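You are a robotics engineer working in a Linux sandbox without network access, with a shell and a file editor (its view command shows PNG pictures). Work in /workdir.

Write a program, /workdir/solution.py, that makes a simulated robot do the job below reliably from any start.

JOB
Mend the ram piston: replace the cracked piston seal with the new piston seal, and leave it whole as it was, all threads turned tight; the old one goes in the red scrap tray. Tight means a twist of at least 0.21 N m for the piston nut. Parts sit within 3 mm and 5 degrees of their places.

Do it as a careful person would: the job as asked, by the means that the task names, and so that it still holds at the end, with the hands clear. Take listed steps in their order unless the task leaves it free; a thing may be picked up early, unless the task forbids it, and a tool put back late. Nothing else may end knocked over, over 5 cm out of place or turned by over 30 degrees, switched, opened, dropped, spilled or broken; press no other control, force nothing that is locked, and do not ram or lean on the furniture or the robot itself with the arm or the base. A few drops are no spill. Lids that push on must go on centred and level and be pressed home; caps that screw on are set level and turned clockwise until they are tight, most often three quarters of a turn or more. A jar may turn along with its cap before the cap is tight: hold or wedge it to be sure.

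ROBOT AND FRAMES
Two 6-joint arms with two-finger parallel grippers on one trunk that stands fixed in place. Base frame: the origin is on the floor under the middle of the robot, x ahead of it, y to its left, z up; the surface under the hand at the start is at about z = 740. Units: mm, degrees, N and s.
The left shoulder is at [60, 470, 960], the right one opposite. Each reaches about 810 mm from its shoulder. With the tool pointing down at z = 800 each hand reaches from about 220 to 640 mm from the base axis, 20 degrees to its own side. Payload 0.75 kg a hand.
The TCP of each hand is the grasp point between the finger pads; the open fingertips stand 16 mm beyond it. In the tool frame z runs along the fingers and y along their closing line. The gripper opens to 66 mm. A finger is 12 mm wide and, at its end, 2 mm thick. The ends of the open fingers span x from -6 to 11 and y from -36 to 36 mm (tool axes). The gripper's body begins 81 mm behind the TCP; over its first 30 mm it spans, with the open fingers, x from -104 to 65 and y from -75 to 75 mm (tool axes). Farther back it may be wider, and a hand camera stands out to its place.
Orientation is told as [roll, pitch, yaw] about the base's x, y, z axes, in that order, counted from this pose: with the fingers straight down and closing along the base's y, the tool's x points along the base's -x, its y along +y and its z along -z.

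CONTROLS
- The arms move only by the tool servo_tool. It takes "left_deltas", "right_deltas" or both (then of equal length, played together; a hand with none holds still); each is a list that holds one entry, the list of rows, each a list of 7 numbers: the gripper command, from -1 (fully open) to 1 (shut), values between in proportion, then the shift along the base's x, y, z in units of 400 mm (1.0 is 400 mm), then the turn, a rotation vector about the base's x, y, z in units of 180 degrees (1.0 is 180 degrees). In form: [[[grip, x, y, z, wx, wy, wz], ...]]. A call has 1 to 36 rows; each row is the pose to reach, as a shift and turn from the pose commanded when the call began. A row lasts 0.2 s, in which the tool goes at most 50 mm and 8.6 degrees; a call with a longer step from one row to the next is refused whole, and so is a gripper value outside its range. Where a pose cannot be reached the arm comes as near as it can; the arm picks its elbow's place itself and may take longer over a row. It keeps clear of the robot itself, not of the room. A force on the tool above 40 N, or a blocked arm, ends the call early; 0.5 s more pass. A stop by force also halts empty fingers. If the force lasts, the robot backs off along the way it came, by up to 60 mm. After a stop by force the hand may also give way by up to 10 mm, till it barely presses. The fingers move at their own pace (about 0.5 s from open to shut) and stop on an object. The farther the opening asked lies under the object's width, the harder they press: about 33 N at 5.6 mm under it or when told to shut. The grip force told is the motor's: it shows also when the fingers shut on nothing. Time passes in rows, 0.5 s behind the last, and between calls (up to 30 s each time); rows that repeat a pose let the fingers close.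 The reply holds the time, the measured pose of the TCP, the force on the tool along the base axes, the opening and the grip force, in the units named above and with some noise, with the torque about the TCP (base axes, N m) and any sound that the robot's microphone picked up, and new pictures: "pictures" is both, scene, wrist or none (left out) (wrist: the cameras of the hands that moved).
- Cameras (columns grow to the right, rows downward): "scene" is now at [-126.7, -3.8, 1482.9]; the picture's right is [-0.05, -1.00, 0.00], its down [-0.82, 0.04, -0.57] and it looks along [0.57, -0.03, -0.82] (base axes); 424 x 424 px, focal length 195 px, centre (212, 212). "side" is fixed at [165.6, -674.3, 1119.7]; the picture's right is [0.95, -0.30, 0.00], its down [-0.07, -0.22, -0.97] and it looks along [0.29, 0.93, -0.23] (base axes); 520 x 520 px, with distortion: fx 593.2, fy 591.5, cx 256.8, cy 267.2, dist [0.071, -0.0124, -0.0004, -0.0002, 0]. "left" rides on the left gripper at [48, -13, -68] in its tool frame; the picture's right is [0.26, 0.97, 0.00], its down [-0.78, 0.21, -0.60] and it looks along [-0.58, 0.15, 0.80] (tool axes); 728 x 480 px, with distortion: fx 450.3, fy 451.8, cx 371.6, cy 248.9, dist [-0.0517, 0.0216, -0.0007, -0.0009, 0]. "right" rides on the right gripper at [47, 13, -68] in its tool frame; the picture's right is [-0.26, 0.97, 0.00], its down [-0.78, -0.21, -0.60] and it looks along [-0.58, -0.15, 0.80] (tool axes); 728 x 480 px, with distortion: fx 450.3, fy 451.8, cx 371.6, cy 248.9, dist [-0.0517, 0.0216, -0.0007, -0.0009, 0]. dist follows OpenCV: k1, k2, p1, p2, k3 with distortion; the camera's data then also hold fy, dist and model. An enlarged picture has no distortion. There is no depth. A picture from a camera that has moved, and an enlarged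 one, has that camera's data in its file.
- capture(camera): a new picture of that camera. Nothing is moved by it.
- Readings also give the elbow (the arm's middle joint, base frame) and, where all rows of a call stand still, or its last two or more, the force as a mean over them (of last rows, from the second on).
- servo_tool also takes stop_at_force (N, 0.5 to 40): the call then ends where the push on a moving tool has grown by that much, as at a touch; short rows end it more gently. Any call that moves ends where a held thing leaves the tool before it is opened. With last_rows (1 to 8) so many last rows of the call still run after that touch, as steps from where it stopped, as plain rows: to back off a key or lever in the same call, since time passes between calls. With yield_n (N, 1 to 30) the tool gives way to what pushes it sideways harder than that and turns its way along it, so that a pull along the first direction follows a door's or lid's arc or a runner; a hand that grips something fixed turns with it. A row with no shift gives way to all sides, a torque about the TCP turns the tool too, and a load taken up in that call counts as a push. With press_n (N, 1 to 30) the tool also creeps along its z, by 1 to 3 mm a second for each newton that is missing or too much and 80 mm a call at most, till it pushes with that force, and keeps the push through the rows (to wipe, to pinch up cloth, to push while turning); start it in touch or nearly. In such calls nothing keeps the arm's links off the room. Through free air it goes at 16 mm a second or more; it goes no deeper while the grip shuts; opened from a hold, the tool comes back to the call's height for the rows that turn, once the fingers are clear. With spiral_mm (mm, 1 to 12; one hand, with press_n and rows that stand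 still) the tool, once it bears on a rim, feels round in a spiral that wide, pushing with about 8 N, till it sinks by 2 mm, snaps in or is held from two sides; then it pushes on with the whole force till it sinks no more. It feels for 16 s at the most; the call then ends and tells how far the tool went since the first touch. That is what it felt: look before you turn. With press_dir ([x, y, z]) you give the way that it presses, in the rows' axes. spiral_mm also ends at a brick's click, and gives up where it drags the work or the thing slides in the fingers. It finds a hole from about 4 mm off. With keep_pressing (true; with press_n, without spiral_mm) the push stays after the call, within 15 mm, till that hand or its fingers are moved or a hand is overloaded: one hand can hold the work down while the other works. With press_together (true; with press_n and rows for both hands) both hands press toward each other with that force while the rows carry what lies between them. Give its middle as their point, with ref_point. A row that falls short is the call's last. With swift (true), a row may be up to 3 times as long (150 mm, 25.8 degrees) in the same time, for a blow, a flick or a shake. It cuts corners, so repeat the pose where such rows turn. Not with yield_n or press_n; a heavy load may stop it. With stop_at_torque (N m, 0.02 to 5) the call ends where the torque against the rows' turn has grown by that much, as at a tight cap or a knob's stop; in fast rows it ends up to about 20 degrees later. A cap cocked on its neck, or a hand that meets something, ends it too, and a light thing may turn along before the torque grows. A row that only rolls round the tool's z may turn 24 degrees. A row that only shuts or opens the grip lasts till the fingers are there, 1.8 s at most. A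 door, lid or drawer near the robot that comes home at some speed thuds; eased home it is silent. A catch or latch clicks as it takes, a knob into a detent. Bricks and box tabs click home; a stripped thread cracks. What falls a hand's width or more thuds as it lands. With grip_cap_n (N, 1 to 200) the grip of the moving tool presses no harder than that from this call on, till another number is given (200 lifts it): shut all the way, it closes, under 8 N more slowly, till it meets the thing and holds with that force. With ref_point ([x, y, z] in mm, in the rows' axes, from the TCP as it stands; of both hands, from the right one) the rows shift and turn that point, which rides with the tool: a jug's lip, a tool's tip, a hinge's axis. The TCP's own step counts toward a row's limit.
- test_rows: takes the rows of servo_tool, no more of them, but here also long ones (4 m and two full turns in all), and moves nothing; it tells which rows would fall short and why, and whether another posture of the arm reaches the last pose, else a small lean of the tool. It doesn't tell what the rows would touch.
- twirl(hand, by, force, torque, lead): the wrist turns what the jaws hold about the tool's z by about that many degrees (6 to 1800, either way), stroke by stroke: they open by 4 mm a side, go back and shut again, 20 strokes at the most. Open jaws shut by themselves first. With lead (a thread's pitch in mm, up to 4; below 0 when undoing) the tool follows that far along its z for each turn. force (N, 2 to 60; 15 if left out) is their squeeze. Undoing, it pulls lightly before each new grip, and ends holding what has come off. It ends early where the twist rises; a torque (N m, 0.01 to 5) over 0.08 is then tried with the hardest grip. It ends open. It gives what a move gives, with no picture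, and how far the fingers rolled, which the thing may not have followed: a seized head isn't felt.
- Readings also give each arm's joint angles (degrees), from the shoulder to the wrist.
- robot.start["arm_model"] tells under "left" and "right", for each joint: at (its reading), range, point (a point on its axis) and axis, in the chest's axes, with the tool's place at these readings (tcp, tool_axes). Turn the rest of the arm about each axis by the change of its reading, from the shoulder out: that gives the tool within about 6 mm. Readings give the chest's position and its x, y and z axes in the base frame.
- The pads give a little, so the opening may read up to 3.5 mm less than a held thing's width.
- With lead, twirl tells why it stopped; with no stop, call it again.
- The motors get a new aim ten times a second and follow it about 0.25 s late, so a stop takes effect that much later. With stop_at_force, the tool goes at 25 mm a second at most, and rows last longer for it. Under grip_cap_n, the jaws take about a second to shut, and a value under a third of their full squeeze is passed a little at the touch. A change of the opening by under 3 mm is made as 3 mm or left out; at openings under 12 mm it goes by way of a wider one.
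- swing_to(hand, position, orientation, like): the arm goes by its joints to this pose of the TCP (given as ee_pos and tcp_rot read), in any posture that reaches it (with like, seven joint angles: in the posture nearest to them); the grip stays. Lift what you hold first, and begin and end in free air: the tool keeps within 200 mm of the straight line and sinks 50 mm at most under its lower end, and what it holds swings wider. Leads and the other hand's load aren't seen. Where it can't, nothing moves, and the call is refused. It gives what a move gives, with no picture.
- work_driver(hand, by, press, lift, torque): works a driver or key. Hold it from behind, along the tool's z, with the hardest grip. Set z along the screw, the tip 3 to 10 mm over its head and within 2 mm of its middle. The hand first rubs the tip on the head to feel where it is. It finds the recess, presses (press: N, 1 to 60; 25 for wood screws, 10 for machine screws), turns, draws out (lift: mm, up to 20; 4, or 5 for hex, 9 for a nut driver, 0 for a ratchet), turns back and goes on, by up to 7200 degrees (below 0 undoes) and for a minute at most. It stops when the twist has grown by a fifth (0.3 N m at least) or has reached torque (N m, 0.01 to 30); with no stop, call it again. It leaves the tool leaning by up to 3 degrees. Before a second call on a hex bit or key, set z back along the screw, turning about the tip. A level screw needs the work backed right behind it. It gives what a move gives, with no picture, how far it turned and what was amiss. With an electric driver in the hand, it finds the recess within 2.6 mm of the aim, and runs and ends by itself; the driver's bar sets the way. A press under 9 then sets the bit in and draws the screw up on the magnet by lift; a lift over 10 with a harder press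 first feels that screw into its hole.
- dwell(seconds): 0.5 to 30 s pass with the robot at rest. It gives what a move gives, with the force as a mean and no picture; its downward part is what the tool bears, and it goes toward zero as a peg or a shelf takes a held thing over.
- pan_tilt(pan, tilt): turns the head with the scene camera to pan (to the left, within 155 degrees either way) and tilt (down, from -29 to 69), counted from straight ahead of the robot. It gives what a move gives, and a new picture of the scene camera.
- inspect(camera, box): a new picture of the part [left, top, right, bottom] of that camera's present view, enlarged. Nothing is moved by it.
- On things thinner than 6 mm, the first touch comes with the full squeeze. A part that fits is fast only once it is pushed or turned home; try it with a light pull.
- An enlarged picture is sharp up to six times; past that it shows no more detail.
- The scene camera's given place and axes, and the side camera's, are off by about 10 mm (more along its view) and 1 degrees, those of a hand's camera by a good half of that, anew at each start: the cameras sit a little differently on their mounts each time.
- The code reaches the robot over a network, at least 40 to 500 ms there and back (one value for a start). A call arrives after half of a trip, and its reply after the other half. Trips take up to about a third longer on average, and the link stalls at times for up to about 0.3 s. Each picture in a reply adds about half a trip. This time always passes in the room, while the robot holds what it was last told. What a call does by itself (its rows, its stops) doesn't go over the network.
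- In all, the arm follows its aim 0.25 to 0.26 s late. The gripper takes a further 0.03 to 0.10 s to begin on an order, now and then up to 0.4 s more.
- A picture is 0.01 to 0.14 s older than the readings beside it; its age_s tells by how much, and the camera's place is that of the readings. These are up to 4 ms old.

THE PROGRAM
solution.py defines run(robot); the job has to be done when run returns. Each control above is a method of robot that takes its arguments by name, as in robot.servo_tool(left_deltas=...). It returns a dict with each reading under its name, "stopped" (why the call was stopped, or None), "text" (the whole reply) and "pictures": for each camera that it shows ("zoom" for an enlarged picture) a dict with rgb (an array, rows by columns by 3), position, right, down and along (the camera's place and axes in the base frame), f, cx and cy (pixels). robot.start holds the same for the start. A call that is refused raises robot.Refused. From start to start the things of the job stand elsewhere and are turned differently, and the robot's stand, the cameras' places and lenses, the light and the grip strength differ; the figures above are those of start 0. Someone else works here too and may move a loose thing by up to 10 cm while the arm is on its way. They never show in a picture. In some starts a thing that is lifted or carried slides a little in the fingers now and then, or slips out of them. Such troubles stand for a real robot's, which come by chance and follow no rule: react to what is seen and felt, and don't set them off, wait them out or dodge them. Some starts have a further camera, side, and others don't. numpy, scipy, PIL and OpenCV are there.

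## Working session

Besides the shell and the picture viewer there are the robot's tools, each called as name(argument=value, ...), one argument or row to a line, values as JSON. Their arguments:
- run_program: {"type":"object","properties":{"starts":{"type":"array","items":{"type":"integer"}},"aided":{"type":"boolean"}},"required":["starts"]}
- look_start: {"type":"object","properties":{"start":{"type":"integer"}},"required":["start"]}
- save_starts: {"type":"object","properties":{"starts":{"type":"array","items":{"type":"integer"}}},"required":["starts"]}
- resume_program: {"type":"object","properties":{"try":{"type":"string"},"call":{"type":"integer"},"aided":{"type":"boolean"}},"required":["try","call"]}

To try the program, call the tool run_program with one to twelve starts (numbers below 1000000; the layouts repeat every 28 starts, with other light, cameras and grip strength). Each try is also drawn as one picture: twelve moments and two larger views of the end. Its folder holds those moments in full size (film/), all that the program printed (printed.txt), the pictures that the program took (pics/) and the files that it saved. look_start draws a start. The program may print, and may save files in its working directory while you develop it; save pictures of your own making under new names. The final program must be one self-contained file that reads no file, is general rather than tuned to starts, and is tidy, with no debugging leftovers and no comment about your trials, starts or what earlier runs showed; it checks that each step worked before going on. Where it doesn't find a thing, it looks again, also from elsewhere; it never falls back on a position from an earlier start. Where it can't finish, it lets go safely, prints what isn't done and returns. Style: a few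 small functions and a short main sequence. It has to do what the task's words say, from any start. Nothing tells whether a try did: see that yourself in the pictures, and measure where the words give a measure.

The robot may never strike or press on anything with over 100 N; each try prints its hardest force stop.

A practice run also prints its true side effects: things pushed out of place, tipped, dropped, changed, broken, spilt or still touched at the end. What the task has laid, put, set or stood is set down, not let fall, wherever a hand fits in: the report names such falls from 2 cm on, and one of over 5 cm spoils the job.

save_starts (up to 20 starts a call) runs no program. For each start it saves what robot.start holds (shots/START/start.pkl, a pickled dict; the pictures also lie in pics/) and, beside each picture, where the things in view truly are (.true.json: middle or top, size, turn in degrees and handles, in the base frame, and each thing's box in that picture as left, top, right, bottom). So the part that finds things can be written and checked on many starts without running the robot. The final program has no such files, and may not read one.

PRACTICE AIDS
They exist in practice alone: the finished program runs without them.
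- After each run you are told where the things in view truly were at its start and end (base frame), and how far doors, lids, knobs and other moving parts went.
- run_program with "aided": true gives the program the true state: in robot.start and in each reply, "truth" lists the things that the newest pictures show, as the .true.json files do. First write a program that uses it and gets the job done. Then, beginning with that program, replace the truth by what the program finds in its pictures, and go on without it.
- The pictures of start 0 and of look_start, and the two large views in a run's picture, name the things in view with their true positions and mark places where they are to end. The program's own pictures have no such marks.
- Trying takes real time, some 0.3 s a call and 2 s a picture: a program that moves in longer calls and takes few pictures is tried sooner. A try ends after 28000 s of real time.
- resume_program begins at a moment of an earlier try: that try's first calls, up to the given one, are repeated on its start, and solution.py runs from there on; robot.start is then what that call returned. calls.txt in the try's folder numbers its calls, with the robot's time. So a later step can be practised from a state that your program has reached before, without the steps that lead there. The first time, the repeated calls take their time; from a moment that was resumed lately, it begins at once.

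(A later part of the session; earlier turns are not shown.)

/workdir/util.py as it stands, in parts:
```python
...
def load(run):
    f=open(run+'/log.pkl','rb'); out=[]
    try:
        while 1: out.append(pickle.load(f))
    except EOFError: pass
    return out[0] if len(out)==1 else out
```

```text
truly, at the end (base frame, mm): piston body middle [460.0, 180.0, 854.0], turned -91.0 degrees; guide ring middle [460.0, 180.0, 842.0], turned -91.0 degrees; back-up ring middle [460.0, 180.0, 850.0], turned -89.0 degrees; new piston seal middle [460.0, 180.0, 860.0], turned -104.0 degrees; back-up ring middle [460.0, 180.0, 869.0], turned -94.0 degrees; guide ring middle [460.0, 180.0, 878.0], turned -93.0 degrees; piston end plate middle [460.0, 180.0, 888.0], turned -91.0 degrees; thrust washer middle [460.0, 179.0, 898.0], turned -90.0 degrees; piston nut middle [460.0, 180.0, 909.0], turned -174.0 degrees; cracked piston seal middle [455.0, -96.0, 750.0], turned -178.0 degrees; scrap top [461.0, -105.0, 744.0], turned -90.0 degrees; red scrap tray middle [461.0, -105.0, 757.0], turned -90.0 degrees; leaflet middle [733.0, 108.0, 873.0], turned -74.0 degrees
 29.2
    #671 l jaws(1) 50.0 [458.1 178.6 924.9] [ -0.2  -0.2 156.3] F [-0.3, 1.3, -0.7] Tz -0.04 w 50.0
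    #673 l roll(2) 300.2 [457.  178.2 924.1] [ 0. -0. 96.] F [-0.8, 1.0, -1.3] Tz -0.03 w 50.0
    #676 l settle(3) miss [-0.9  0.1 -0.4 -0.2  0.2  0.1] [459.1 178.2 926.7] [-0.  -0.3 96.4] F [-1.9, 2.1, -1.2] Tz 0.02 w 50.0
    #677 l jaws(1) 0.0 [458.5 177.7 926.8] [-0.1 -0.  96.5] F [-1.3, -0.5, -0.7] Tz 0.05 w 29.2
    #679 l push(2) -4.0 -> 3.9 [458.7 177.6 926.7] [-0.2 -0.1 96.5] F [2.7, -1.5, 6.6] Tz 0.03 w 29.2
    #680 l roll(1) -120.0 [457.9 178.1 926.3] [  0.1   0.  -22.9] F [-3.0, 1.4, 0.4] Tz 0.13 w 29.2
    #681 l roll(1) -120.0 [458.9 178.5 926. ] [   0.1    0.  -142.7] F [-1.0, -0.2, 1.6] Tz 0.12 w 29.2
    #682 l roll(1) -61.4 [459.1 178.  925.7] [ -0.2  -0.  155.6] F [1.3, -0.9, 2.6] Tz 0.11 w 29.2
    #684 l jaws(1) 50.0 [459.3 177.3 925.8] [ -0.5   0.2 155.5] F [2.4, -1.9, 0.7] Tz 0.09 w 50.0
    #686 l roll(2) 300.0 [459.4 177.5 925.8] [-0.4 -0.  95.1] F [1.3, -1.2, 0.0] Tz -0.05 w 50.0
    #687 l settle(1) miss [-0.3  0.4 -0.4  0.   0.1 -0. ] [458.5 177.9 925.6] [-0.1 -0.  95.5] F [-0.8, 0.8, -0.5] Tz -0.06 w 50.0
    #688 l jaws(1) 0.0 [458.4 177.9 925.6] [-0.   0.1 95.6] F [-0.8, 1.7, -0.9] Tz -0.07 w 29.2
    #689 l push(1) -4.0 -> 3.9 [458.6 177.9 925.5] [-0.2  0.1 95.6] F [2.8, -2.9, 6.4] Tz -0.14 w 29.2
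    #690 l roll(1) -120.0 [458.2 178.  925.1] [ -0.3  -0.2 -23.6] F [-0.5, 0.5, 2.3] Tz 0.11 w 29.2
   !! #691 stopped in row 13 (left hand): the torque grew by the amount asked; the commanded pose is now the measured one []
    #691 l roll(1) -120.0 [458.4 178.1 924.7] [   0.    -0.3 -142.7] F [-1.3, 1.4, -0.3] Tz -0.34 w 29.2
    #692 l roll(1) -3.0 [458.4 178.1 924.6] [   0.    -0.3 -143.3] F [-1.9, 0.6, -0.6] Tz 0.57 w 29.2
    #693 l roll(1) -3.0 [458.4 178.3 924.7] [   0.    -0.3 -146.1] F [-4.3, 1.3, -0.3] Tz 0.65 w 29.2
    #695 l jaws(1) 50.0 [458.7 178.6 924.6] [   0.2   -0.2 -145.3] F [0.5, -1.1, 0.3] Tz -0.07 w 50.0
    #696 l jaws(1) 66.0 [458.  178.5 924.2] [  -0.    -0.1 -145.3] F [-1.4, 1.4, 0.0] Tz 0.03 w 65.9
    #697 l roll(1) 111.8 [458.2 178.4 924. ] [ -0.2  -0.2 -34. ] F [-1.0, 1.4, 0.1] Tz -0.09 w 65.9
    #700 fit piston nut on ram q 0.81 [458.2 178.6 903.4] [  -2.5    1.6 -145. ] moved [-0.1  0.8 -1.3] tilt 2.2
      truth []
>> #700 t 1247 clear_hands 
    #703 l settle(1) miss [ 0.1  0.3 -0.6 -0.1  0.1 -0.1] [ 399.9  329.7 1020.6] [ 0.1 -0.1  0.1] F [2.0, -1.4, 0.6] Tz -0.06 w 65.9
cpu 35.675398251

start 123: the program ran to its end; ended at 1239 s after 703 calls; force stops 0; side effects: none; picture: runs/031_start123/film.png
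truly, at the start (base frame, mm): piston body middle [460.0, 180.0, 854.0], turned -90.0 degrees; guide ring middle [460.0, 180.0, 842.0], turned -90.0 degrees; back-up ring middle [460.0, 180.0, 850.0], turned -90.0 degrees; new piston seal middle [541.0, 286.0, 746.0], turned -113.0 degrees; back-up ring middle [460.0, 180.0, 869.0], turned -90.0 degrees; guide ring middle [460.0, 180.0, 878.0], turned -90.0 degrees; piston end plate middle [460.0, 180.0, 888.0], turned -90.0 degrees; thrust washer middle [460.0, 180.0, 898.0], turned -90.0 degrees; piston nut middle [460.0, 180.0, 909.0], turned -90.0 degrees; cracked piston seal middle [460.0, 180.0, 860.0], turned -90.0 degrees; scrap top [460.0, -105.0, 744.0], turned -90.0 degrees; red scrap tray middle [460.0, -105.0, 757.0], turned -90.0 degrees
truly, at the end (base frame, mm): piston body middle [460.0, 180.0, 854.0], turned -86.0 degrees; guide ring middle [460.0, 179.0, 842.0], turned -85.0 degrees; back-up ring middle [460.0, 179.0, 850.0], turned -85.0 degrees; new piston seal middle [460.0, 180.0, 860.0], turned -112.0 degrees; back-up ring middle [460.0, 179.0, 869.0], turned -82.0 degrees; guide ring middle [461.0, 179.0, 878.0], turned -88.0 degrees; piston end plate middle [460.0, 180.0, 888.0], turned -82.0 degrees; thrust washer middle [461.0, 180.0, 898.0], turned -91.0 degrees; piston nut middle [460.0, 180.0, 909.0], turned -168.0 degrees; cracked piston seal middle [457.0, -106.0, 750.0], turned -171.0 degrees; scrap top [461.0, -105.0, 744.0], turned -90.0 degrees; red scrap tray middle [461.0, -105.0, 757.0], turned -90.0 degrees; leaflet middle [791.0, 244.0, 873.0], turned -76.0 degrees
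.13 w 29.2
    #665 l jaws(1) 50.0 [462.4 183.9 924.6] [  0.3   0.6 154.2] F [-1.8, 0.9, -0.8] Tz 0.04 w 50.0
    #667 l roll(2) 300.1 [462.8 187.  922.3] [ 0.3  0.6 94.2] F [-3.1, 2.8, -1.7] Tz -0.03 w 50.0
    #669 l settle(2) miss [ 0.3  0.9 -0.2  0.   0.2 -0.2] [461.1 182.4 924.4] [-0.2 -0.2 94.5] F [-1.5, 0.8, -0.8] Tz 0.07 w 50.0
    #670 l jaws(1) 0.0 [461.6 182.5 924.5] [-0.3 -0.2 94.3] F [0.4, -0.4, 0.1] Tz 0.02 w 29.2
    #671 l push(1) -4.0 -> 4.0 [461.7 182.5 924.5] [-0.4 -0.1 94.3] F [3.0, -2.1, 4.3] Tz 0.04 w 29.2
    #672 l roll(1) -120.0 [460.8 184.8 923.8] [ -0.2   0.1 -25.4] F [-3.7, 2.9, 2.5] Tz 0.08 w 29.2
    #673 l roll(1) -120.0 [463.5 184.8 923.2] [  -0.9   -0.6 -144.9] F [-0.9, 1.2, -0.3] Tz 0.1 w 29.2
    #674 l roll(1) -60.8 [463.4 183.5 923. ] [  0.2   0.3 154.4] F [0.7, 0.2, 0.4] Tz 0.1 w 29.2
    #676 l jaws(1) 50.0 [463.5 183.3 923.2] [  0.6   0.2 154.1] F [-0.7, 0.4, -0.8] Tz 0.02 w 50.0
    #678 l roll(2) 300.0 [464.4 186.2 921.7] [ 0.4  0.6 93.7] F [-2.5, 1.7, -1.4] Tz -0.05 w 50.0
    #686 l settle(8) miss [ 1.2 -0.1 -0.5 -0.1 -0.3 -0.1] [460.2 183.4 923.3] [ 0.3  0.1 94.1] F [-2.6, 2.0, -1.0] Tz -0.05 w 50.0
    #687 l jaws(1) 0.0 [461.7 183.  923.3] [-0.2 -0.  94.2] F [1.4, 0.7, 0.7] Tz -0.04 w 29.2
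    #689 l push(2) -4.0 -> 4.0 [461.9 183.  923.3] [-0.4 -0.  94.2] F [-0.6, 0.6, 5.3] Tz 0.0 w 29.2
    #690 l roll(1) -120.0 [460.6 184.8 922.4] [ -0.5   0.  -25.1] F [-2.4, 3.6, 6.0] Tz 0.09 w 29.2
   !! #691 stopped in row 13 (left hand): the torque grew by the amount asked; the commanded pose is now the measured one []
    #691 l roll(1) -120.0 [463.1 185.3 922.1] [  -0.7   -0.7 -131.2] F [-0.2, 0.6, 0.7] Tz -0.64 w 29.3
    #692 l roll(1) -3.0 [463.  185.2 922.1] [  -0.7   -0.6 -131.7] F [0.3, 0.3, -0.5] Tz 0.24 w 29.2
    #693 l roll(1) -3.0 [462.8 185.2 922.1] [  -0.8   -0.7 -134. ] F [-2.2, 1.4, 1.3] Tz 0.66 w 29.2
    #695 l jaws(1) 50.0 [461.6 184.9 922.2] [  -1.1   -0.5 -132.6] F [-1.0, 0.9, -0.3] Tz -0.06 w 50.0
    #696 l jaws(1) 66.0 [462.5 184.4 922.1] [  -1.    -0.8 -132.6] F [0.3, -0.2, -0.1] Tz -0.07 w 66.1
    #697 l roll(1) 98.9 [461.7 184.1 922.2] [ -1.6   0.5 -34.2] F [-1.4, 1.3, -0.1] Tz -0.07 w 66.1
    #700 fit piston nut on ram q 0.83 [461.5 183.9 901.7] [  -2.7    1.4 -132.4] moved [-0.9 -0.2 -0.4] tilt 2.4
      truth []
>> #700 t 1233 clear_hands 
    #703 l settle(1) miss [ 1.5  0.3  1.6 -0.2 -0.4  0.1] [ 398.5  329.7 1018.4] [ 0.2  0.4 -0.1] F [1.1, -0.3, 0.1] Tz -0.08 w 66.1
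cpu 37.640867872

start 124: the program ran to its end; ended at 1205 s after 740 calls; force stops 0; side effects: none; picture: runs/031_start124/film.png
truly, at the start (base frame, mm): piston body middle [460.0, 180.0, 854.0], turned -90.0 degrees; guide ring middle [460.0, 180.0, 842.0], turned -90.0 degrees; back-up ring middle [460.0, 180.0, 850.0], turned -90.0 degrees; new piston seal middle [413.0, 311.0, 746.0], turned -79.0 degrees; back-up ring middle [460.0, 180.0, 869.0], turned -90.0 degrees; guide ring middle [460.0, 180.0, 878.0], turned -90.0 degrees; piston end plate middle [460.0, 180.0, 888.0], turned -90.0 degrees; thrust washer middle [460.0, 180.0, 898.0], turned -90.0 degrees; piston nut middle [460.0, 180.0, 909.0], turned -90.0 degrees; cracked piston seal middle [460.0, 180.0, 860.0], turned -90.0 degrees; scrap top [460.0, -105.0, 744.0], turned -90.0 degrees; red scrap tray middle [460.0, -105.0, 757.0], turned -90.0 degrees; leaflet middle [646.0, 231.0, 873.0], turned -100.0 degrees
truly, at the end (base frame, mm): piston body middle [460.0, 180.0, 854.0], turned -94.0 degrees; guide ring middle [460.0, 180.0, 842.0], turned -94.0 degrees; back-up ring middle [460.0, 180.0, 850.0], turned -94.0 degrees; new piston seal middle [460.0, 180.0, 860.0], turned -75.0 degrees; back-up ring middle [461.0, 180.0, 869.0], turned -96.0 degrees; guide ring middle [461.0, 180.0, 878.0], turned -90.0 degrees; piston end plate middle [460.0, 180.0, 888.0], turned -91.0 degrees; thrust washer middle [460.0, 180.0, 898.0], turned -85.0 degrees; piston nut middle [460.0, 180.0, 909.0], turned -175.0 degrees; cracked piston seal middle [460.0, -102.0, 750.0], turned 168.0 degrees; scrap top [461.0, -105.0, 744.0], turned -90.0 degrees; red scrap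 tray middle [461.0, -105.0, 757.0], turned -90.0 degrees; leaflet middle [646.0, 231.0, 873.0], turned -100.0 degrees
.2] F [0.3, 0.3, 4.7] Tz 0.11 w 28.9
    #704 l roll(1) -60.3 [457.8 180.9 926.6] [ -0.2   0.6 156.1] F [-1.1, 1.1, 0.4] Tz 0.08 w 28.9
    #706 l jaws(1) 50.0 [458.5 181.1 926.9] [ -0.3   0.4 156.7] F [1.2, -1.0, -0.1] Tz -0.01 w 49.9
    #708 l roll(2) 299.9 [458.8 181.5 926.8] [-0.5 -0.1 96.2] F [0.1, -0.1, -0.8] Tz -0.03 w 49.9
    #710 l settle(2) miss [ 0.4 -0.1  0.3  0.  -0.1 -0.1] [457.5 180.1 925.6] [ 0.   0.1 96.7] F [0.2, 0.4, -1.0] Tz -0.01 w 49.9
    #711 l jaws(1) 0.0 [458.4 180.2 925.9] [-0.2  0.  96.7] F [3.4, -2.7, 0.0] Tz -0.04 w 29.1
    #715 l push(4) -4.0 -> 3.8 [458.5 180.2 925.7] [-0.3 -0.1 96.7] F [1.7, -1.4, 4.2] Tz -0.03 w 29.1
    #716 l roll(1) -120.0 [457.8 180.7 924.9] [ -0.1  -0.1 -22.5] F [2.3, -0.7, 5.3] Tz 0.12 w 29.1
    #717 l roll(1) -120.0 [458.6 180.9 924.5] [   0.2   -0.3 -142.4] F [0.3, -0.4, 1.4] Tz 0.07 w 29.1
    #718 l roll(1) -61.8 [458.6 180.5 924.4] [ -0.2   0.2 155.5] F [2.4, -1.5, 0.3] Tz 0.05 w 29.1
    #720 l jaws(1) 50.0 [458.5 180.1 924.5] [ -0.2   0.5 155.5] F [-0.1, 0.0, -1.6] Tz -0.04 w 50.1
    #722 l roll(2) 299.8 [458.1 180.4 924.9] [-0.2  0.1 95.1] F [-3.5, 2.2, -2.8] Tz -0.06 w 50.1
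    #723 l jaws(1) 0.0 [458.3 180.5 925. ] [-0.1  0.  95.4] F [0.0, 0.8, 0.2] Tz -0.04 w 29.1
    #726 l push(3) -4.0 -> 3.9 [458.4 180.6 924.9] [-0.3  0.  95.4] F [4.0, -0.7, 5.1] Tz -0.02 w 29.1
    #727 l roll(1) -120.0 [458.3 180.6 924.4] [ -0.3  -0.2 -23.8] F [-1.9, 2.2, -0.9] Tz 0.06 w 29.1
   !! #728 stopped in row 13 (left hand): the torque grew by the amount asked; the commanded pose is now the measured one []
    #728 l roll(1) -120.0 [458.2 180.6 923.9] [   0.    -0.3 -143. ] F [1.8, -0.6, -0.3] Tz -0.43 w 29.1
    #729 l roll(1) -3.0 [458.2 180.7 923.9] [  -0.    -0.3 -143.6] F [-1.5, 0.1, 0.2] Tz 0.58 w 29.1
    #730 l roll(1) -3.0 [458.4 180.8 923.9] [  -0.3   -0.6 -146.4] F [2.0, -2.6, 1.7] Tz 0.63 w 29.1
    #732 l jaws(1) 50.0 [458.2 181.3 923.9] [  -0.2   -0.3 -145.7] F [-0.8, 1.5, -0.2] Tz -0.07 w 50.1
    #733 l jaws(1) 66.0 [459.  180.4 924.1] [  -0.1   -0.7 -145.6] F [0.7, -0.4, -0.1] Tz -0.06 w 66.0
    #734 l roll(1) 112.2 [459.  179.4 920.4] [ -1.   -0.6 -34.1] F [5.3, -3.9, -0.5] Tz -0.05 w 66.0
    #737 l settle(1) miss [-0.9 -0.2 -1.4  0.1  0.  -0.3] [463.  179.1 959.7] [ -0.1  -0.1 -26.1] F [-4.6, 1.4, -1.4] Tz -0.01 w 66.0
    #738 fit piston nut on ram q 0.86 [457.9 180.4 903.6] [-1.6  0.4 34.3] moved [-1.  -0.  -0.3] tilt 1.7
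      truth []
>> #738 t 1200 clear_hands 
cpu 37.487089362

start 127: the program ran to its end; ended at 1171 s after 711 calls; force stops 0; side effects: none; picture: runs/031_start127/film.png
truly, at the start (base frame, mm): piston body middle [460.0, 180.0, 854.0], turned -90.0 degrees; guide ring middle [460.0, 180.0, 842.0], turned -90.0 degrees; back-up ring middle [460.0, 180.0, 850.0], turned -90.0 degrees; new piston seal middle [548.0, 442.0, 746.0], turned -135.0 degrees; back-up ring middle [460.0, 180.0, 869.0], turned -90.0 degrees; guide ring middle [460.0, 180.0, 878.0], turned -90.0 degrees; piston end plate middle [460.0, 180.0, 888.0], turned -90.0 degrees; thrust washer middle [460.0, 180.0, 898.0], turned -90.0 degrees; piston nut middle [460.0, 180.0, 909.0], turned -90.0 degrees; cracked piston seal middle [460.0, 180.0, 860.0], turned -90.0 degrees; scrap top [460.0, -105.0, 744.0], turned -90.0 degrees; red scrap tray middle [460.0, -105.0, 757.0], turned -90.0 degrees
truly, at the end (base frame, mm): piston body middle [460.0, 180.0, 854.0], turned -95.0 degrees; guide ring middle [460.0, 179.0, 842.0], turned -94.0 degrees; back-up ring middle [460.0, 179.0, 850.0], turned -92.0 degrees; new piston seal middle [459.0, 180.0, 860.0], turned -134.0 degrees; back-up ring middle [460.0, 179.0, 869.0], turned -97.0 degrees; guide ring middle [459.0, 180.0, 878.0], turned -90.0 degrees; piston end plate middle [460.0, 180.0, 888.0], turned -91.0 degrees; thrust washer middle [459.0, 180.0, 898.0], turned -90.0 degrees; piston nut middle [460.0, 180.0, 909.0], turned -160.0 degrees; cracked piston seal middle [460.0, -93.0, 750.0], turned 174.0 degrees; scrap top [461.0, -105.0, 744.0], turned -90.0 degrees; red scrap tray middle [461.0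, -105.0, 757.0], turned -90.0 degrees
 -24.4] F [1.2, -0.4, -0.3] Tz 0.03 w 29.0
    #676 l roll(1) -120.0 [458.7 182.2 923.4] [  -0.1   -0.3 -144.5] F [0.2, 0.3, 0.5] Tz 0.08 w 29.0
    #677 l roll(1) -60.7 [458.7 182.6 922.9] [ -0.   -0.  154.9] F [4.9, -1.4, 5.5] Tz 0.07 w 29.0
    #679 l jaws(1) 50.0 [458.7 182.6 922.9] [  0.1  -0.1 154.9] F [0.2, -0.2, -0.7] Tz -0.03 w 50.0
    #681 l roll(2) 299.6 [457.  183.3 923.2] [ 0.5  0.2 94.1] F [2.1, -1.3, -0.3] Tz -0.04 w 50.0
    #682 l settle(1) miss [ 0.3 -0.6  0.1 -0.1 -0.2 -0.3] [457.7 183.2 923.8] [ 0.2  0.1 94.8] F [3.8, -1.5, -0.7] Tz -0.05 w 50.0
    #683 l jaws(1) 0.0 [459.2 183.2 924. ] [-0.2 -0.2 95.1] F [0.7, 1.4, 0.3] Tz -0.05 w 29.0
    #687 l push(4) -4.0 -> 3.9 [459.2 183.3 923.9] [-0.2 -0.1 95.1] F [0.9, -0.3, 2.4] Tz 0.04 w 29.0
    #688 l roll(1) -120.0 [460.  182.4 923.4] [ -0.5  -0.3 -24.3] F [1.7, -1.0, 0.9] Tz 0.07 w 28.9
    #689 l roll(1) -120.0 [458.4 182.  922.8] [   0.1   -0.1 -144.3] F [1.5, 0.2, 0.8] Tz 0.09 w 29.0
    #690 l roll(1) -60.7 [458.6 182.7 922.4] [  0.1  -0.2 155. ] F [4.9, -1.2, 4.7] Tz 0.06 w 28.9
    #692 l jaws(1) 50.0 [458.9 182.2 922.6] [ -0.2  -0.1 155.1] F [5.3, -4.1, 0.4] Tz -0.04 w 49.9
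    #694 l roll(2) 299.3 [458.  181.8 923.1] [-0.1 -0.1 94. ] F [3.3, -1.5, -0.9] Tz -0.06 w 49.9
    #695 l jaws(1) 0.0 [459.1 182.1 923. ] [-0.3 -0.3 94.2] F [6.5, -3.6, 0.7] Tz -0.02 w 29.1
    #698 l push(3) -4.0 -> 3.9 [459.3 182.1 922.9] [-0.4 -0.4 94.3] F [5.2, -2.0, 5.9] Tz -0.09 w 29.1
    #699 l roll(1) -120.0 [458.9 182.6 922.3] [ -0.3  -0.2 -25.1] F [-0.1, 2.3, -0.2] Tz 0.12 w 29.1
   !! #700 stopped in row 13 (left hand): the torque grew by the amount asked; the commanded pose is now the measured one []
    #700 l roll(1) -120.0 [459.4 182.8 922. ] [   0.2   -0.  -130.3] F [0.0, 1.1, 0.1] Tz -0.55 w 29.1
    #701 l roll(1) -3.0 [459.5 182.8 922. ] [   0.1   -0.2 -130.9] F [0.1, -1.0, 0.0] Tz 0.56 w 29.1
    #703 l jaws(1) 50.0 [459.5 182.9 921.9] [   0.2   -0.  -130. ] F [1.3, -0.8, 0.6] Tz -0.02 w 50.0
    #704 l jaws(1) 66.0 [457.8 183.4 921.4] [  -0.3    0.3 -129.9] F [-3.4, 2.8, -1.7] Tz 0.03 w 66.0
    #705 l roll(1) 95.8 [459.6 181.7 921.3] [ -0.3  -0.3 -34.6] F [2.7, -2.6, 0.1] Tz -0.05 w 66.0
    #708 fit piston nut on ram q 0.78 [458.4 182.6 902.1] [  -3.3    1.3 -130.2] moved [-1.7  1.1  0.3] tilt 2.8
      truth []
>> #708 t 1164 clear_hands 
    #711 l settle(1) miss [ 0.3 -0.6 -0.2 -0.  -0.1 -0.2] [ 399.7  330.6 1020.2] [0.  0.1 0.2] F [1.9, -0.5, 1.4] Tz 0.05 w 66.0
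cpu 41.040277251
```

```bash
cd /workdir; for s in 103 106 107 108 109 110 111 118 122 123 124 127; do echo "== $s"; grep -E "trying again|Stopped|Not done|!!" runs/031_start$s/printed.txt | grep -v "torque grew" | cut -c1-200; done
```

```text
== 103
end plate: the pose is out of reach; trying again
new seal: it sat askew in the fingers; trying again
end plate: the jaws missed it; trying again
== 106
== 107
   !! #86 stopped in row 9 (left hand): the held thing left the tool; the commanded pose is now the measured one ['heard: thud']
piston nut: stopped in row 9 (left hand): the held thing left the tool; the commanded pose is now the measured one; trying again
== 108
new seal: it sat askew in the fingers; trying again
back-up ring: it did not slide down; trying again
back-up ring: it sat askew in the fingers; trying again
== 109
== 110
   !! #87 stopped in row 19 (left hand): the held thing left the tool; the commanded pose is now the measured one ['heard: thud']
piston nut: stopped in row 19 (left hand): the held thing left the tool; the commanded pose is now the measured one; trying again
Stopped: the piston nut was not found. Not done: take apart, scrap old seal, build up, tighten nut
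== 111
   !! #466 stopped in row 1 (left hand): the force on the tool passed its limit at 40 N (the readings are from after the stop); the commanded pose is now the measured one []
back-up ring: stopped in row 1 (left hand): the force on the tool passed its limit at 40 N (the readings are from after the stop); the commanded pose is now the measured one; trying again
== 118
   !! #316 stopped in row 6 (left hand): the held thing left the tool; the commanded pose is now the measured one ['heard: thud']
piston body: stopped in row 6 (left hand): the held thing left the tool; the commanded pose is now the measured one; trying again
Stopped: the piston body was not found. Not done: build up, tighten nut
== 122
== 123
end plate: the pose is out of reach; trying again
new seal: it sat askew in the fingers; trying again
== 124
piston body: it did not slide down; trying again
== 127
new seal: it sat askew in the fingers; trying again
```

```bash
cd /workdir && grep -n -B14 -A22 "left the tool" runs/031_start110/printed.txt | cut -c1-190 | head -60
```

```text
44-    #65 l jaws(1) 50.0 [458.1 131.2 925.1] [ -0.1  -0.3 125.9] F [-0.7, 0.3, -1.4] Tz 0.02 w 50.0
45-    #67 l roll(2) -300.1 [457.9 130.5 926. ] [   0.1   -0.1 -173.9] F [-0.6, 0.8, 0.1] Tz 0.05 w 50.0
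46-    #68 l jaws(1) 0.0 [457.5 130.1 926.1] [   0.1    0.1 -174.1] F [0.7, -0.8, -0.5] Tz -0.01 w 29.0
47-    #70 l roll(2) 300.0 [458.  131.3 927. ] [ -0.3  -0.6 125. ] F [-0.9, 0.2, 0.6] Tz -0.11 w 29.0
48-    #71 l push(1) 10.0 -> 9.9 [457.8 131.3 927.1] [ -0.1  -0.5 125.5] F [-5.9, 4.2, -9.9] Tz -0.06 w 29.0
49-    #73 l jaws(1) 50.0 [459.2 131.2 927. ] [ -0.6  -0.8 125.2] F [2.1, -1.3, 0.0] Tz 0.05 w 50.0
50-    #75 l roll(2) -300.0 [458.2 131.8 927. ] [   0.6    0.7 -174.4] F [-3.7, 3.7, -1.8] Tz 0.01 w 50.0
51-    #76 l settle(1) miss [ 0.5  0.6 -1.   0.   0.2  0.6] [457.4 130.  927.9] [   0.3   -0.  -175.4] F [-2.1, 0.2, 0.2] Tz 0.07 w 50.0
52-    #77 l jaws(1) 0.0 [458.8 130.2 927.7] [   0.5   -0.2 -175.3] F [3.3, -1.8, 1.1] Tz -0.03 w 29.2
53-    #79 l roll(2) 301.2 [458.3 130.3 929.3] [ -0.5  -0.2 125.1] F [-2.9, 1.9, 1.0] Tz -0.07 w 29.2
54-    #83 l push(4) 10.0 -> 0.1 [459.3 130.1 939.2] [ -0.8  -0.2 125.7] F [0.9, -0.2, -1.3] Tz 0.02 w 29.2
55->> #83 t 153 lift_off piston nut
56-    #84 l push(1) 5.9 -> 0.5 [458.9 130.1 944.6] [ -0.6  -0.  125.7] F [2.4, -3.1, -1.5] Tz 0.02 w 29.2
57->> #84 t 154 lay_aside piston nut
58:   !! #87 stopped in row 19 (left hand): the held thing left the tool; the commanded pose is now the measured one ['heard: thud']
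59:piston nut: stopped in row 19 (left hand): the held thing left the tool; the commanded pose is now the measured one; trying again
60->> #87 t 162 recover piston nut
61-    #89 l jaws(1) 66.0 [381.  207.3 962. ] [-0.9 -0.4 16.6] F [-2.3, 1.6, -0.2] Tz 0.02 w 65.7
62->> #89 t 165 take piston nut
63-    #91 search [358.8 180.6 741.3] 0.30
64-    #91 fit piston nut on table q 0.00 [358.8 180.6 741.3] [0. 0. 0.] moved [-24. -26.   0.] tilt 0.0
65-    #93 search [350.8 174.6 741.3] 0.30
66-    #93 fit piston nut on table q 0.00 [350.8 174.6 741.3] [0. 0. 0.] moved [-32. -32.   0.] tilt 0.0
67-    #95 search [358.8 192.6 741.3] 0.30
68-    #95 fit piston nut on table q 0.00 [358.8 192.6 741.3] [0. 0. 0.] moved [-24. -14.   0.] tilt 0.0
69-    #97 search [ 288.  -300.   741.3] 0.30
70-    #99 search [ 300.  -300.   741.3] 0.30
71-    #100 search [512.  424.  741.3] 0.38
72-    #103 l settle(1) miss [ 0.7  0.5  0.  -0.2  0.  -0. ] [511.4 423.5 797.2] [  0.2 -12.    0. ] F [-3.7, 0.2, -0.9] Tz 0.02 w 65.7
73-    #104 search [480.  424.  741.3] 0.30
74-    #104 fit piston nut on table q 0.00 [480.  424.  741.3] [0. 0. 0.] moved [-32.   0.   0.] tilt 0.0
75-    #106 search [474.  428.  741.3] 0.30
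76-    #106 fit piston nut on table q 0.00 [474.  428.  741.3] [0. 0. 0.] moved [-38.   4.   0.] tilt 0.0
77-    #108 search [538.  380.  741.3] 0.32
78-    #108 fit piston nut on table q 0.00 [538.  380.  741.3] [0. 0. 0.] moved [ 26. -44.   0.] tilt 0.0
79-    #110 l settle(1) miss [-2.1  1.  -0.3  0.1  0.2  0.1] [ 402.1  329.  1020.3] [-0.1 -0.2 -0.1] F [4.6, -1.4, 1.6] Tz -0.02 w 65.7
80-    #112 search [ 300.  -300.   741.3] 0.30
81-    #113 search [500.  364.  741.3] 0.36
```

View /workdir/runs/031_start118/film.png

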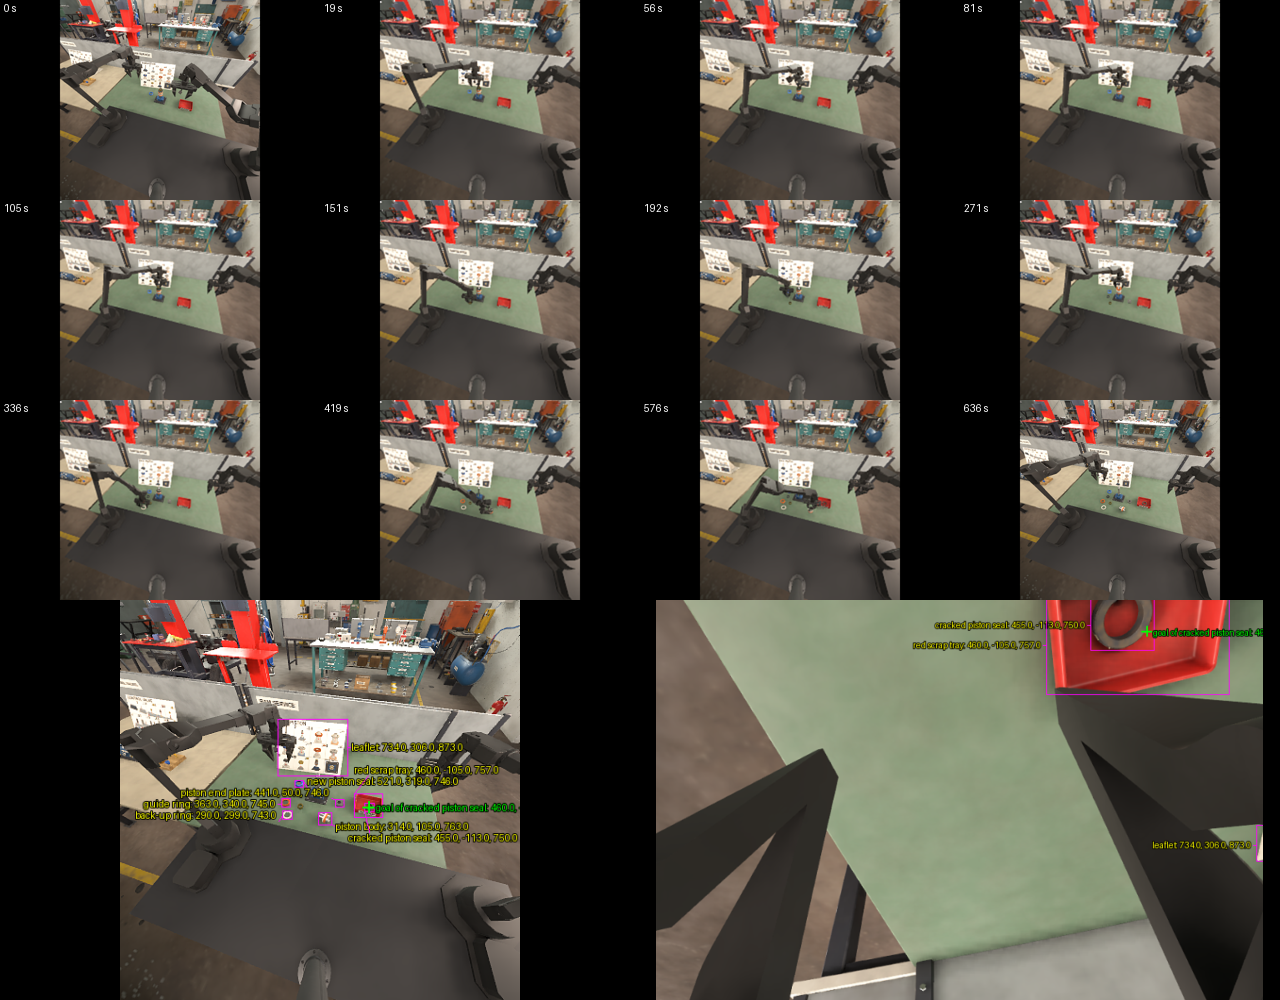

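```bash
cd /workdir && ls runs/031_start110 runs/031_start110/film | head -40; python3 - <<'E'
import pickle
st=pickle.load(open('shots/0/start.pkl','rb'))
for k,v in st.items():
    if k not in('pictures','text','truth'): print(k,v)
E
```

```text
runs/031_start110:
calls.txt
film
film.png
fits.pkl
k0022.pkl
log.pkl
ov013_ram.jpg
ov016_ram.jpg
ov018_ram.jpg
ov020_ram.jpg
ov024_piston_nut.jpg
ov091_piston_nut.jpg
ov093_piston_nut.jpg
ov095_piston_nut.jpg
ov104_piston_nut.jpg
ov106_piston_nut.jpg
ov108_piston_nut.jpg
ov117_piston_nut.jpg
ov119_piston_nut.jpg
ov121_piston_nut.jpg
ov136_piston_nut.jpg
ov138_piston_nut.jpg
ov140_piston_nut.jpg
ov149_piston_nut.jpg
ov152_piston_nut.jpg
ov154_piston_nut.jpg
pics
printed.txt
solution.py

runs/031_start110/film:
00_0s.png
01_16s.png
02_37s.png
03_61s.png
04_80s.png
05_101s.png
06_121s.png
07_143s.png
stopped None
time_s 0.0
left_ee_pos [324.8, 264.8, 1107.6]
left_tcp_rot [0.7, 0.9, -0.1]
left_ft_force [0.8, -0.3, -0.4]
left_torque [-0.04, 0.03, 0.04]
left_width 66.0
left_finger_force 0.1
left_joint angles [37.8, -3.3, 0.0, 84.8, 0.0, 99.7, 37.7]
left_elbow [92.9, 443.8, 1263.0]
right_ee_pos [287.4, -18.9, 1064.3]
right_tcp_rot [-1.2, 0.6, 0.5]
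right_ft_force [0.2, 0.1, -0.2]
right_torque [0.05, -0.04, -0.01]
right_width 66.0
right_finger_force 0.1
right_joint angles [63.3, 36.6, 0.0, 34.1, 0.0, 110.6, 62.7]
right_elbow [161.9, -268.1, 1165.0]
chest position [0.1, 0.0, 960.1]
chest axes [[1.0, 0.0, 0.0], [0.0, 1.0, 0.0], [0.0, 0.0, 1.0]]
head pan, tilt [-2.8, 55.3]
arm_model {'left': {'at': [37.84, -3.26, 0.01, 84.75, -0.02, 99.69, 37.73], 'range': [[-175.0, 175.0], [-104.0, 70.0], [0.0, 0.0], [2.0, 178.0], [-175.0, 175.0], [-105.0, 126.0], [-175.0, 175.0]], 'point': [[60.0, 470.0, -48.1], [60.0, 470.0, 0.0], [60.0, 470.0, 0.0], [93.5, 444.0, 302.9], [249.7, 322.7, 332.5], [327.8, 262.0, 347.3], [326.1, 263.4, 242.6]], 'axis': [[0.0, 0.0, -1.0], [0.6134, 0.7898, 0.0], [0.0, 0.0, 0.0], [0.6134, 0.7898, 0.0], [-0.7811, 0.6067, -0.148], [0.6134, 0.7898, 0.0004], [0.016, -0.0129, 0.9998]], 'slides': [False, False, False, False, False, False, False], 'tcp': [324.7, 264.6, 147.6], 'tool_axes': [[-0.9999, 0.001, 0.0152], [0.0012, 0.9999, 0.0129], [-0.0152, 0.0129, -0.9998]]}, 'right': {'at': [63.26, 36.62, 0.0, 34.13, 0.04, 110.63, 62.74], 'range': [[-175.0, 175.0], [-104.0, 70.0], [0.0, 0.0], [2.0, 178.0], [-175.0, 175.0], [-105.0, 126.0], [-175.0, 175.0]], 'point': [[60.0, -470.0, -48.0], [60.0, -470.0, 0.0], [60.0, -470.0, 0.0], [162.0, -267.5, 205.3], [246.9, -98.9, 271.2], [289.4, -14.6, 304.2], [288.2, -16.8, 199.5]], 'axis': [[0.0, 0.0, 1.0], [-0.8931, 0.4499, 0.0], [0.0, 0.0, 0.0], [-0.8931, 0.4499, 0.0], [0.4247, 0.8431, 0.3298], [-0.8932, 0.4497, 0.0006], [-0.0114, -0.0212, -0.9997]], 'slides': [False, False, False, False, False, False, False], 'tcp': [287.2, -18.8, 104.5], 'tool_axes': [[-0.9999, -0.0084, 0.0108], [-0.0086, 0.9997, -0.0211], [-0.0106, -0.0212, -0.9997]]}}
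```

View /workdir/start0/pics/000_side.png

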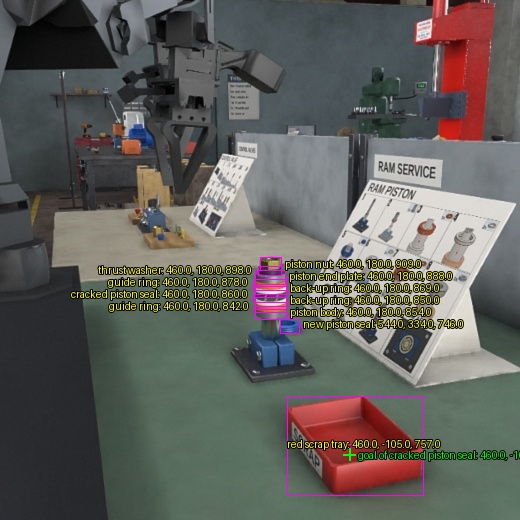

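```bash
cd /workdir && show(){ grep -m1 -B$3 -A$4 "$2" runs/031_start$1/printed.txt | grep -v "truth\|KEEP" | cut -c1-175; echo ------; }; show 103 "out of reach" 7 12; show 103 "jaws missed" 8 9; show 123 "out of reach" 7 8; show 111 "passed its limit" 12 12
```

```text
>> #102 t 170 lay_aside thrust washer
    #108 l settle(3) miss [-0.2 -0.5  0.5  0.  -0.1 -0.4] [453.9  60.4 773.1] [-0.   0.1  0.4] F [6.2, -5.8, -2.1] Tz -0.07 w 34.7
    #117 l push(9) -30.0 -> 17.0 [452.5  62.  760.1] [0.5 0.6 0.8] F [-5.0, 5.1, 5.3] Tz 0.0 w 34.7
    #119 l jaws(1) 66.0 [452.9  62.2 760.7] [0.6 0.5 0.7] F [4.4, -4.2, 0.0] Tz -0.04 w 65.7
>> #119 t 197 bring end plate
>> #119 t 197 take end plate
end plate: the pose is out of reach; trying again
>> #120 t 200 recover end plate
>> #120 t 200 take end plate
    #124 l settle(2) miss [ 0.6 -0.3 -1.  -0.2 -0.3  0.1] [463.6 184.9 937.7] [ 0.2  0.3 -0.1] F [-0.8, 1.7, -0.4] Tz -0.02 w 65.7
    #125 fit end plate on ram q 0.91 [460.7 184.8 881.6] [ 0.1 -0.6 -0.3] moved [ 0.   0.2 -0.6] tilt 0.6
    #126 l settle(1) miss [-0.6  0.8  0.6  0.2  0.2 -0.1] [464.8 184.  901.1] [-0.2 -0.2  0.1] F [1.7, -2.2, 0.6] Tz 0.01 w 65.7
    #127 l jaws(1) 0.0 [465.2 184.9 901.4] [-0.1 -0.2  0.1] F [0.7, -0.7, 1.4] Tz -0.04 w 47.4
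>> #127 t 212 lift_off end plate
    #132 l push(5) 41.0 -> -2.7 [464.7 184.8 945.1] [-0.1 -0.1  0.1] F [-3.0, 1.4, -3.3] Tz -0.04 w 47.4
>> #132 t 220 lay_aside end plate
    #137 l settle(2) miss [-0.3  1.2 -0.4 -0.   0.2  0.3] [464.9 308.9 772.9] [ 0.  -0.2 -0.3] F [-0.2, -0.5, -2.1] Tz 0.0 w 47.4
    #141 l push(4) -30.0 -> 16.1 [465.7 308.5 759. ] [-0.2 -0.3 -0.4] F [-3.8, 0.9, 5.7] Tz -0.01 w 47.4
    #143 l jaws(1) 66.0 [466.6 308.5 759.2] [-0.3 -0.6 -0.4] F [0.9, -0.6, -0.4] Tz 0.01 w 66.0
------
>> #528 t 853 bring end plate
>> #528 t 853 take end plate
    #532 l settle(2) miss [ 1.6 -1.5  1.3 -0.  -0.1 -0.4] [463.8 309.8 792.9] [0.  0.1 0.4] F [-0.5, 1.1, -1.0] Tz -0.02 w 65.7
    #533 search [467.9 306.3 739.7] 0.68
    #533 fit end plate on table q 0.55 [462.8 308.4 749.2] [-0.1  0.4 -2.6] moved [1.  0.  9.5] tilt 0.5
    #534 l settle(1) miss [ 0.4 -0.5  0.1 -0.3 -0.4 -0.1] [465.9 308.9 768.6] [0.3 0.4 0.1] F [-1.1, 0.7, 0.1] Tz 0.06 w 65.7
    #535 l jaws(1) 0.0 [466.8 308.7 768.6] [ 0.3  0.2 -0. ] F [-0.7, -0.1, -0.5] Tz -0.02 w 0.0
end plate: the jaws missed it; trying again
>> #535 t 866 recover end plate
    #536 l jaws(1) 66.0 [466.7 308.3 768.7] [0.2 0.3 0.2] F [-3.2, 0.9, -0.2] Tz -0.03 w 65.7
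>> #536 t 868 take end plate
    #539 search [458.8 308.4 749.2] 0.67
    #539 fit end plate on table q 0.86 [461.4 308.2 740.3] [-0.9  2.4 -1.1] moved [-1.5 -0.2 -8.8] tilt 2.5
    #541 l settle(2) miss [-0.6  0.5  0.9  0.1  0.  -0.1] [465.5 307.7 758.9] [-0.1 -0.   0.1] F [0.8, -0.4, -0.3] Tz 0.03 w 65.7
    #542 l jaws(1) 0.0 [465.2 307.7 758.8] [-0.2  0.1  0.1] F [1.0, -0.2, -0.7] Tz 0.03 w 47.4
    #544 l push(2) 20.0 -> -0.7 [466.1 307.3 779.5] [-0.3 -0.2  0.2] F [2.9, -1.2, -3.0] Tz -0.03 w 47.4
>> #544 t 880 mount end plate
------
    #119 l settle(1) miss [ 0.4  1.3  0.3 -0.1  0.1  0.1] [464.6 182.7 937. ] [ 0.1 -0.1 -0.1] F [-2.0, 1.8, -0.4] Tz -0.03 w 66.1
    #120 fit end plate on ram q 0.88 [461.1 183.7 882.6] [ 1.  -0.6  7.3] moved [-0.4 -0.2 -0.2] tilt 1.2
    #122 l settle(2) miss [ 0.3  0.7 -0.2  0.   0.1 -0.1] [464.3 183.  902.5] [-0.  -0.1  0.1] F [2.5, -0.9, 0.8] Tz 0.02 w 66.1
    #123 l jaws(1) 0.0 [464.8 184.1 902.5] [-0.1 -0.1  0.3] F [2.6, -2.3, 3.7] Tz 0.01 w 47.2
>> #123 t 220 lift_off end plate
    #129 l push(6) 41.0 -> -0.7 [464.  184.1 944.2] [-0.1 -0.2 -0.1] F [0.5, -0.8, -2.5] Tz -0.01 w 47.2
>> #129 t 230 lay_aside end plate
end plate: the pose is out of reach; trying again
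>> #133 t 236 recover end plate
>> #134 t 237 lay_aside end plate
    #137 l settle(1) miss [ 0.8 -0.8 -0.2  0.  -0.  -0.2] [442.9  51.1 773.8] [-0.   0.   0.2] F [-5.3, 6.8, 0.2] Tz -0.06 w 47.2
    #145 l push(8) -30.0 -> 15.4 [444.7  50.3 759.2] [-0.2 -0.3  0.2] F [3.8, -4.8, 9.8] Tz -0.12 w 47.2
    #147 l jaws(1) 66.0 [445.1  49.6 757.7] [-0.5 -0.6  0.4] F [1.4, -1.4, -1.0] Tz 0.05 w 66.1
>> #147 t 258 bring guide ring
>> #147 t 258 take guide ring
------
    #439 l jaws(1) 40.0 [461.8 121.1 889.5] [-0.4 -0.4  0.1] F [2.8, -3.2, 1.3] Tz 0.01 w 40.0
    #451 l push(12) -14.0 -> 6.2 [461.4 121.5 881.7] [-0.4 -0.1  0.1] F [3.3, -1.3, 32.6] Tz -0.11 w 40.2
    #454 l jaws(1) 66.0 [461.  121.9 888.6] [-0.2  0.2  0.2] F [-0.9, 0.3, -1.5] Tz 0.01 w 65.9
    #457 fit new seal on ram q 0.82 [457.7 122.3 853.7] [ 0.2 -0.5  0.5] moved [ 0.5  0.  -0.7] tilt 0.5
>> #457 t 810 bring back-up ring
>> #457 t 810 take back-up ring
    #460 l settle(1) miss [ 1.2 -0.7 -2.6 -0.1  0.1  0.5] [370.7 359.5 798.1] [ 0.1 -0.1 -0.5] F [1.2, 0.1, 0.1] Tz -0.03 w 65.9
    #461 search [370.4 362.8 741. ] 0.90
    #461 fit back-up ring on table q 0.86 [368.9 359.7 741.6] [-0.6  2.3  0. ] moved [0.6 1.  0.6] tilt 2.4
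    #465 l settle(4) miss [-0.6 -0.6 -0.5 -0.1  0.1 -0.3] [373.  360.3 761.6] [ 0.1 -0.1  0.3] F [2.6, 0.0, -1.6] Tz -0.02 w 65.9
   !! #466 stopped in row 1 (left hand): the force on the tool passed its limit at 40 N (the readings are from after the stop); the commanded pose is now the measured one []
back-up ring: stopped in row 1 (left hand): the force on the tool passed its limit at 40 N (the readings are from after the stop); the commanded pose is now the measured one; 
>> #466 t 827 recover back-up ring
    #467 l jaws(1) 66.0 [373.5 361.1 762.2] [ 0.3 -0.3  0.1] F [-0.6, 0.6, 0.6] Tz -0.02 w 65.6
>> #467 t 828 take back-up ring
    #470 search [370.9 363.7 741.6] 0.93
    #470 fit back-up ring on table q 0.87 [370.  362.5 741.5] [-1.   2.4  0. ] moved [ 1.   2.8 -0.2] tilt 2.6
    #472 l settle(2) miss [ 0.4  0.5  0.1 -0.   0.1  0.2] [373.1 362.  760.9] [ 0.  -0.1 -0.2] F [-1.2, -0.1, -0.5] Tz -0.08 w 65.6
    #473 l jaws(1) 0.0 [373.6 361.7 761. ] [-0.  -0.2 -0. ] F [1.7, -1.2, 0.3] Tz 0.03 w 48.0
    #475 l push(2) 20.0 -> -0.8 [372.8 362.8 781.8] [ 0.2 -0.   0.1] F [-1.5, 0.9, -0.4] Tz 0.01 w 48.0
>> #475 t 841 mount back-up ring
>> #475 t 841 take_aim back-up ring
------
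```

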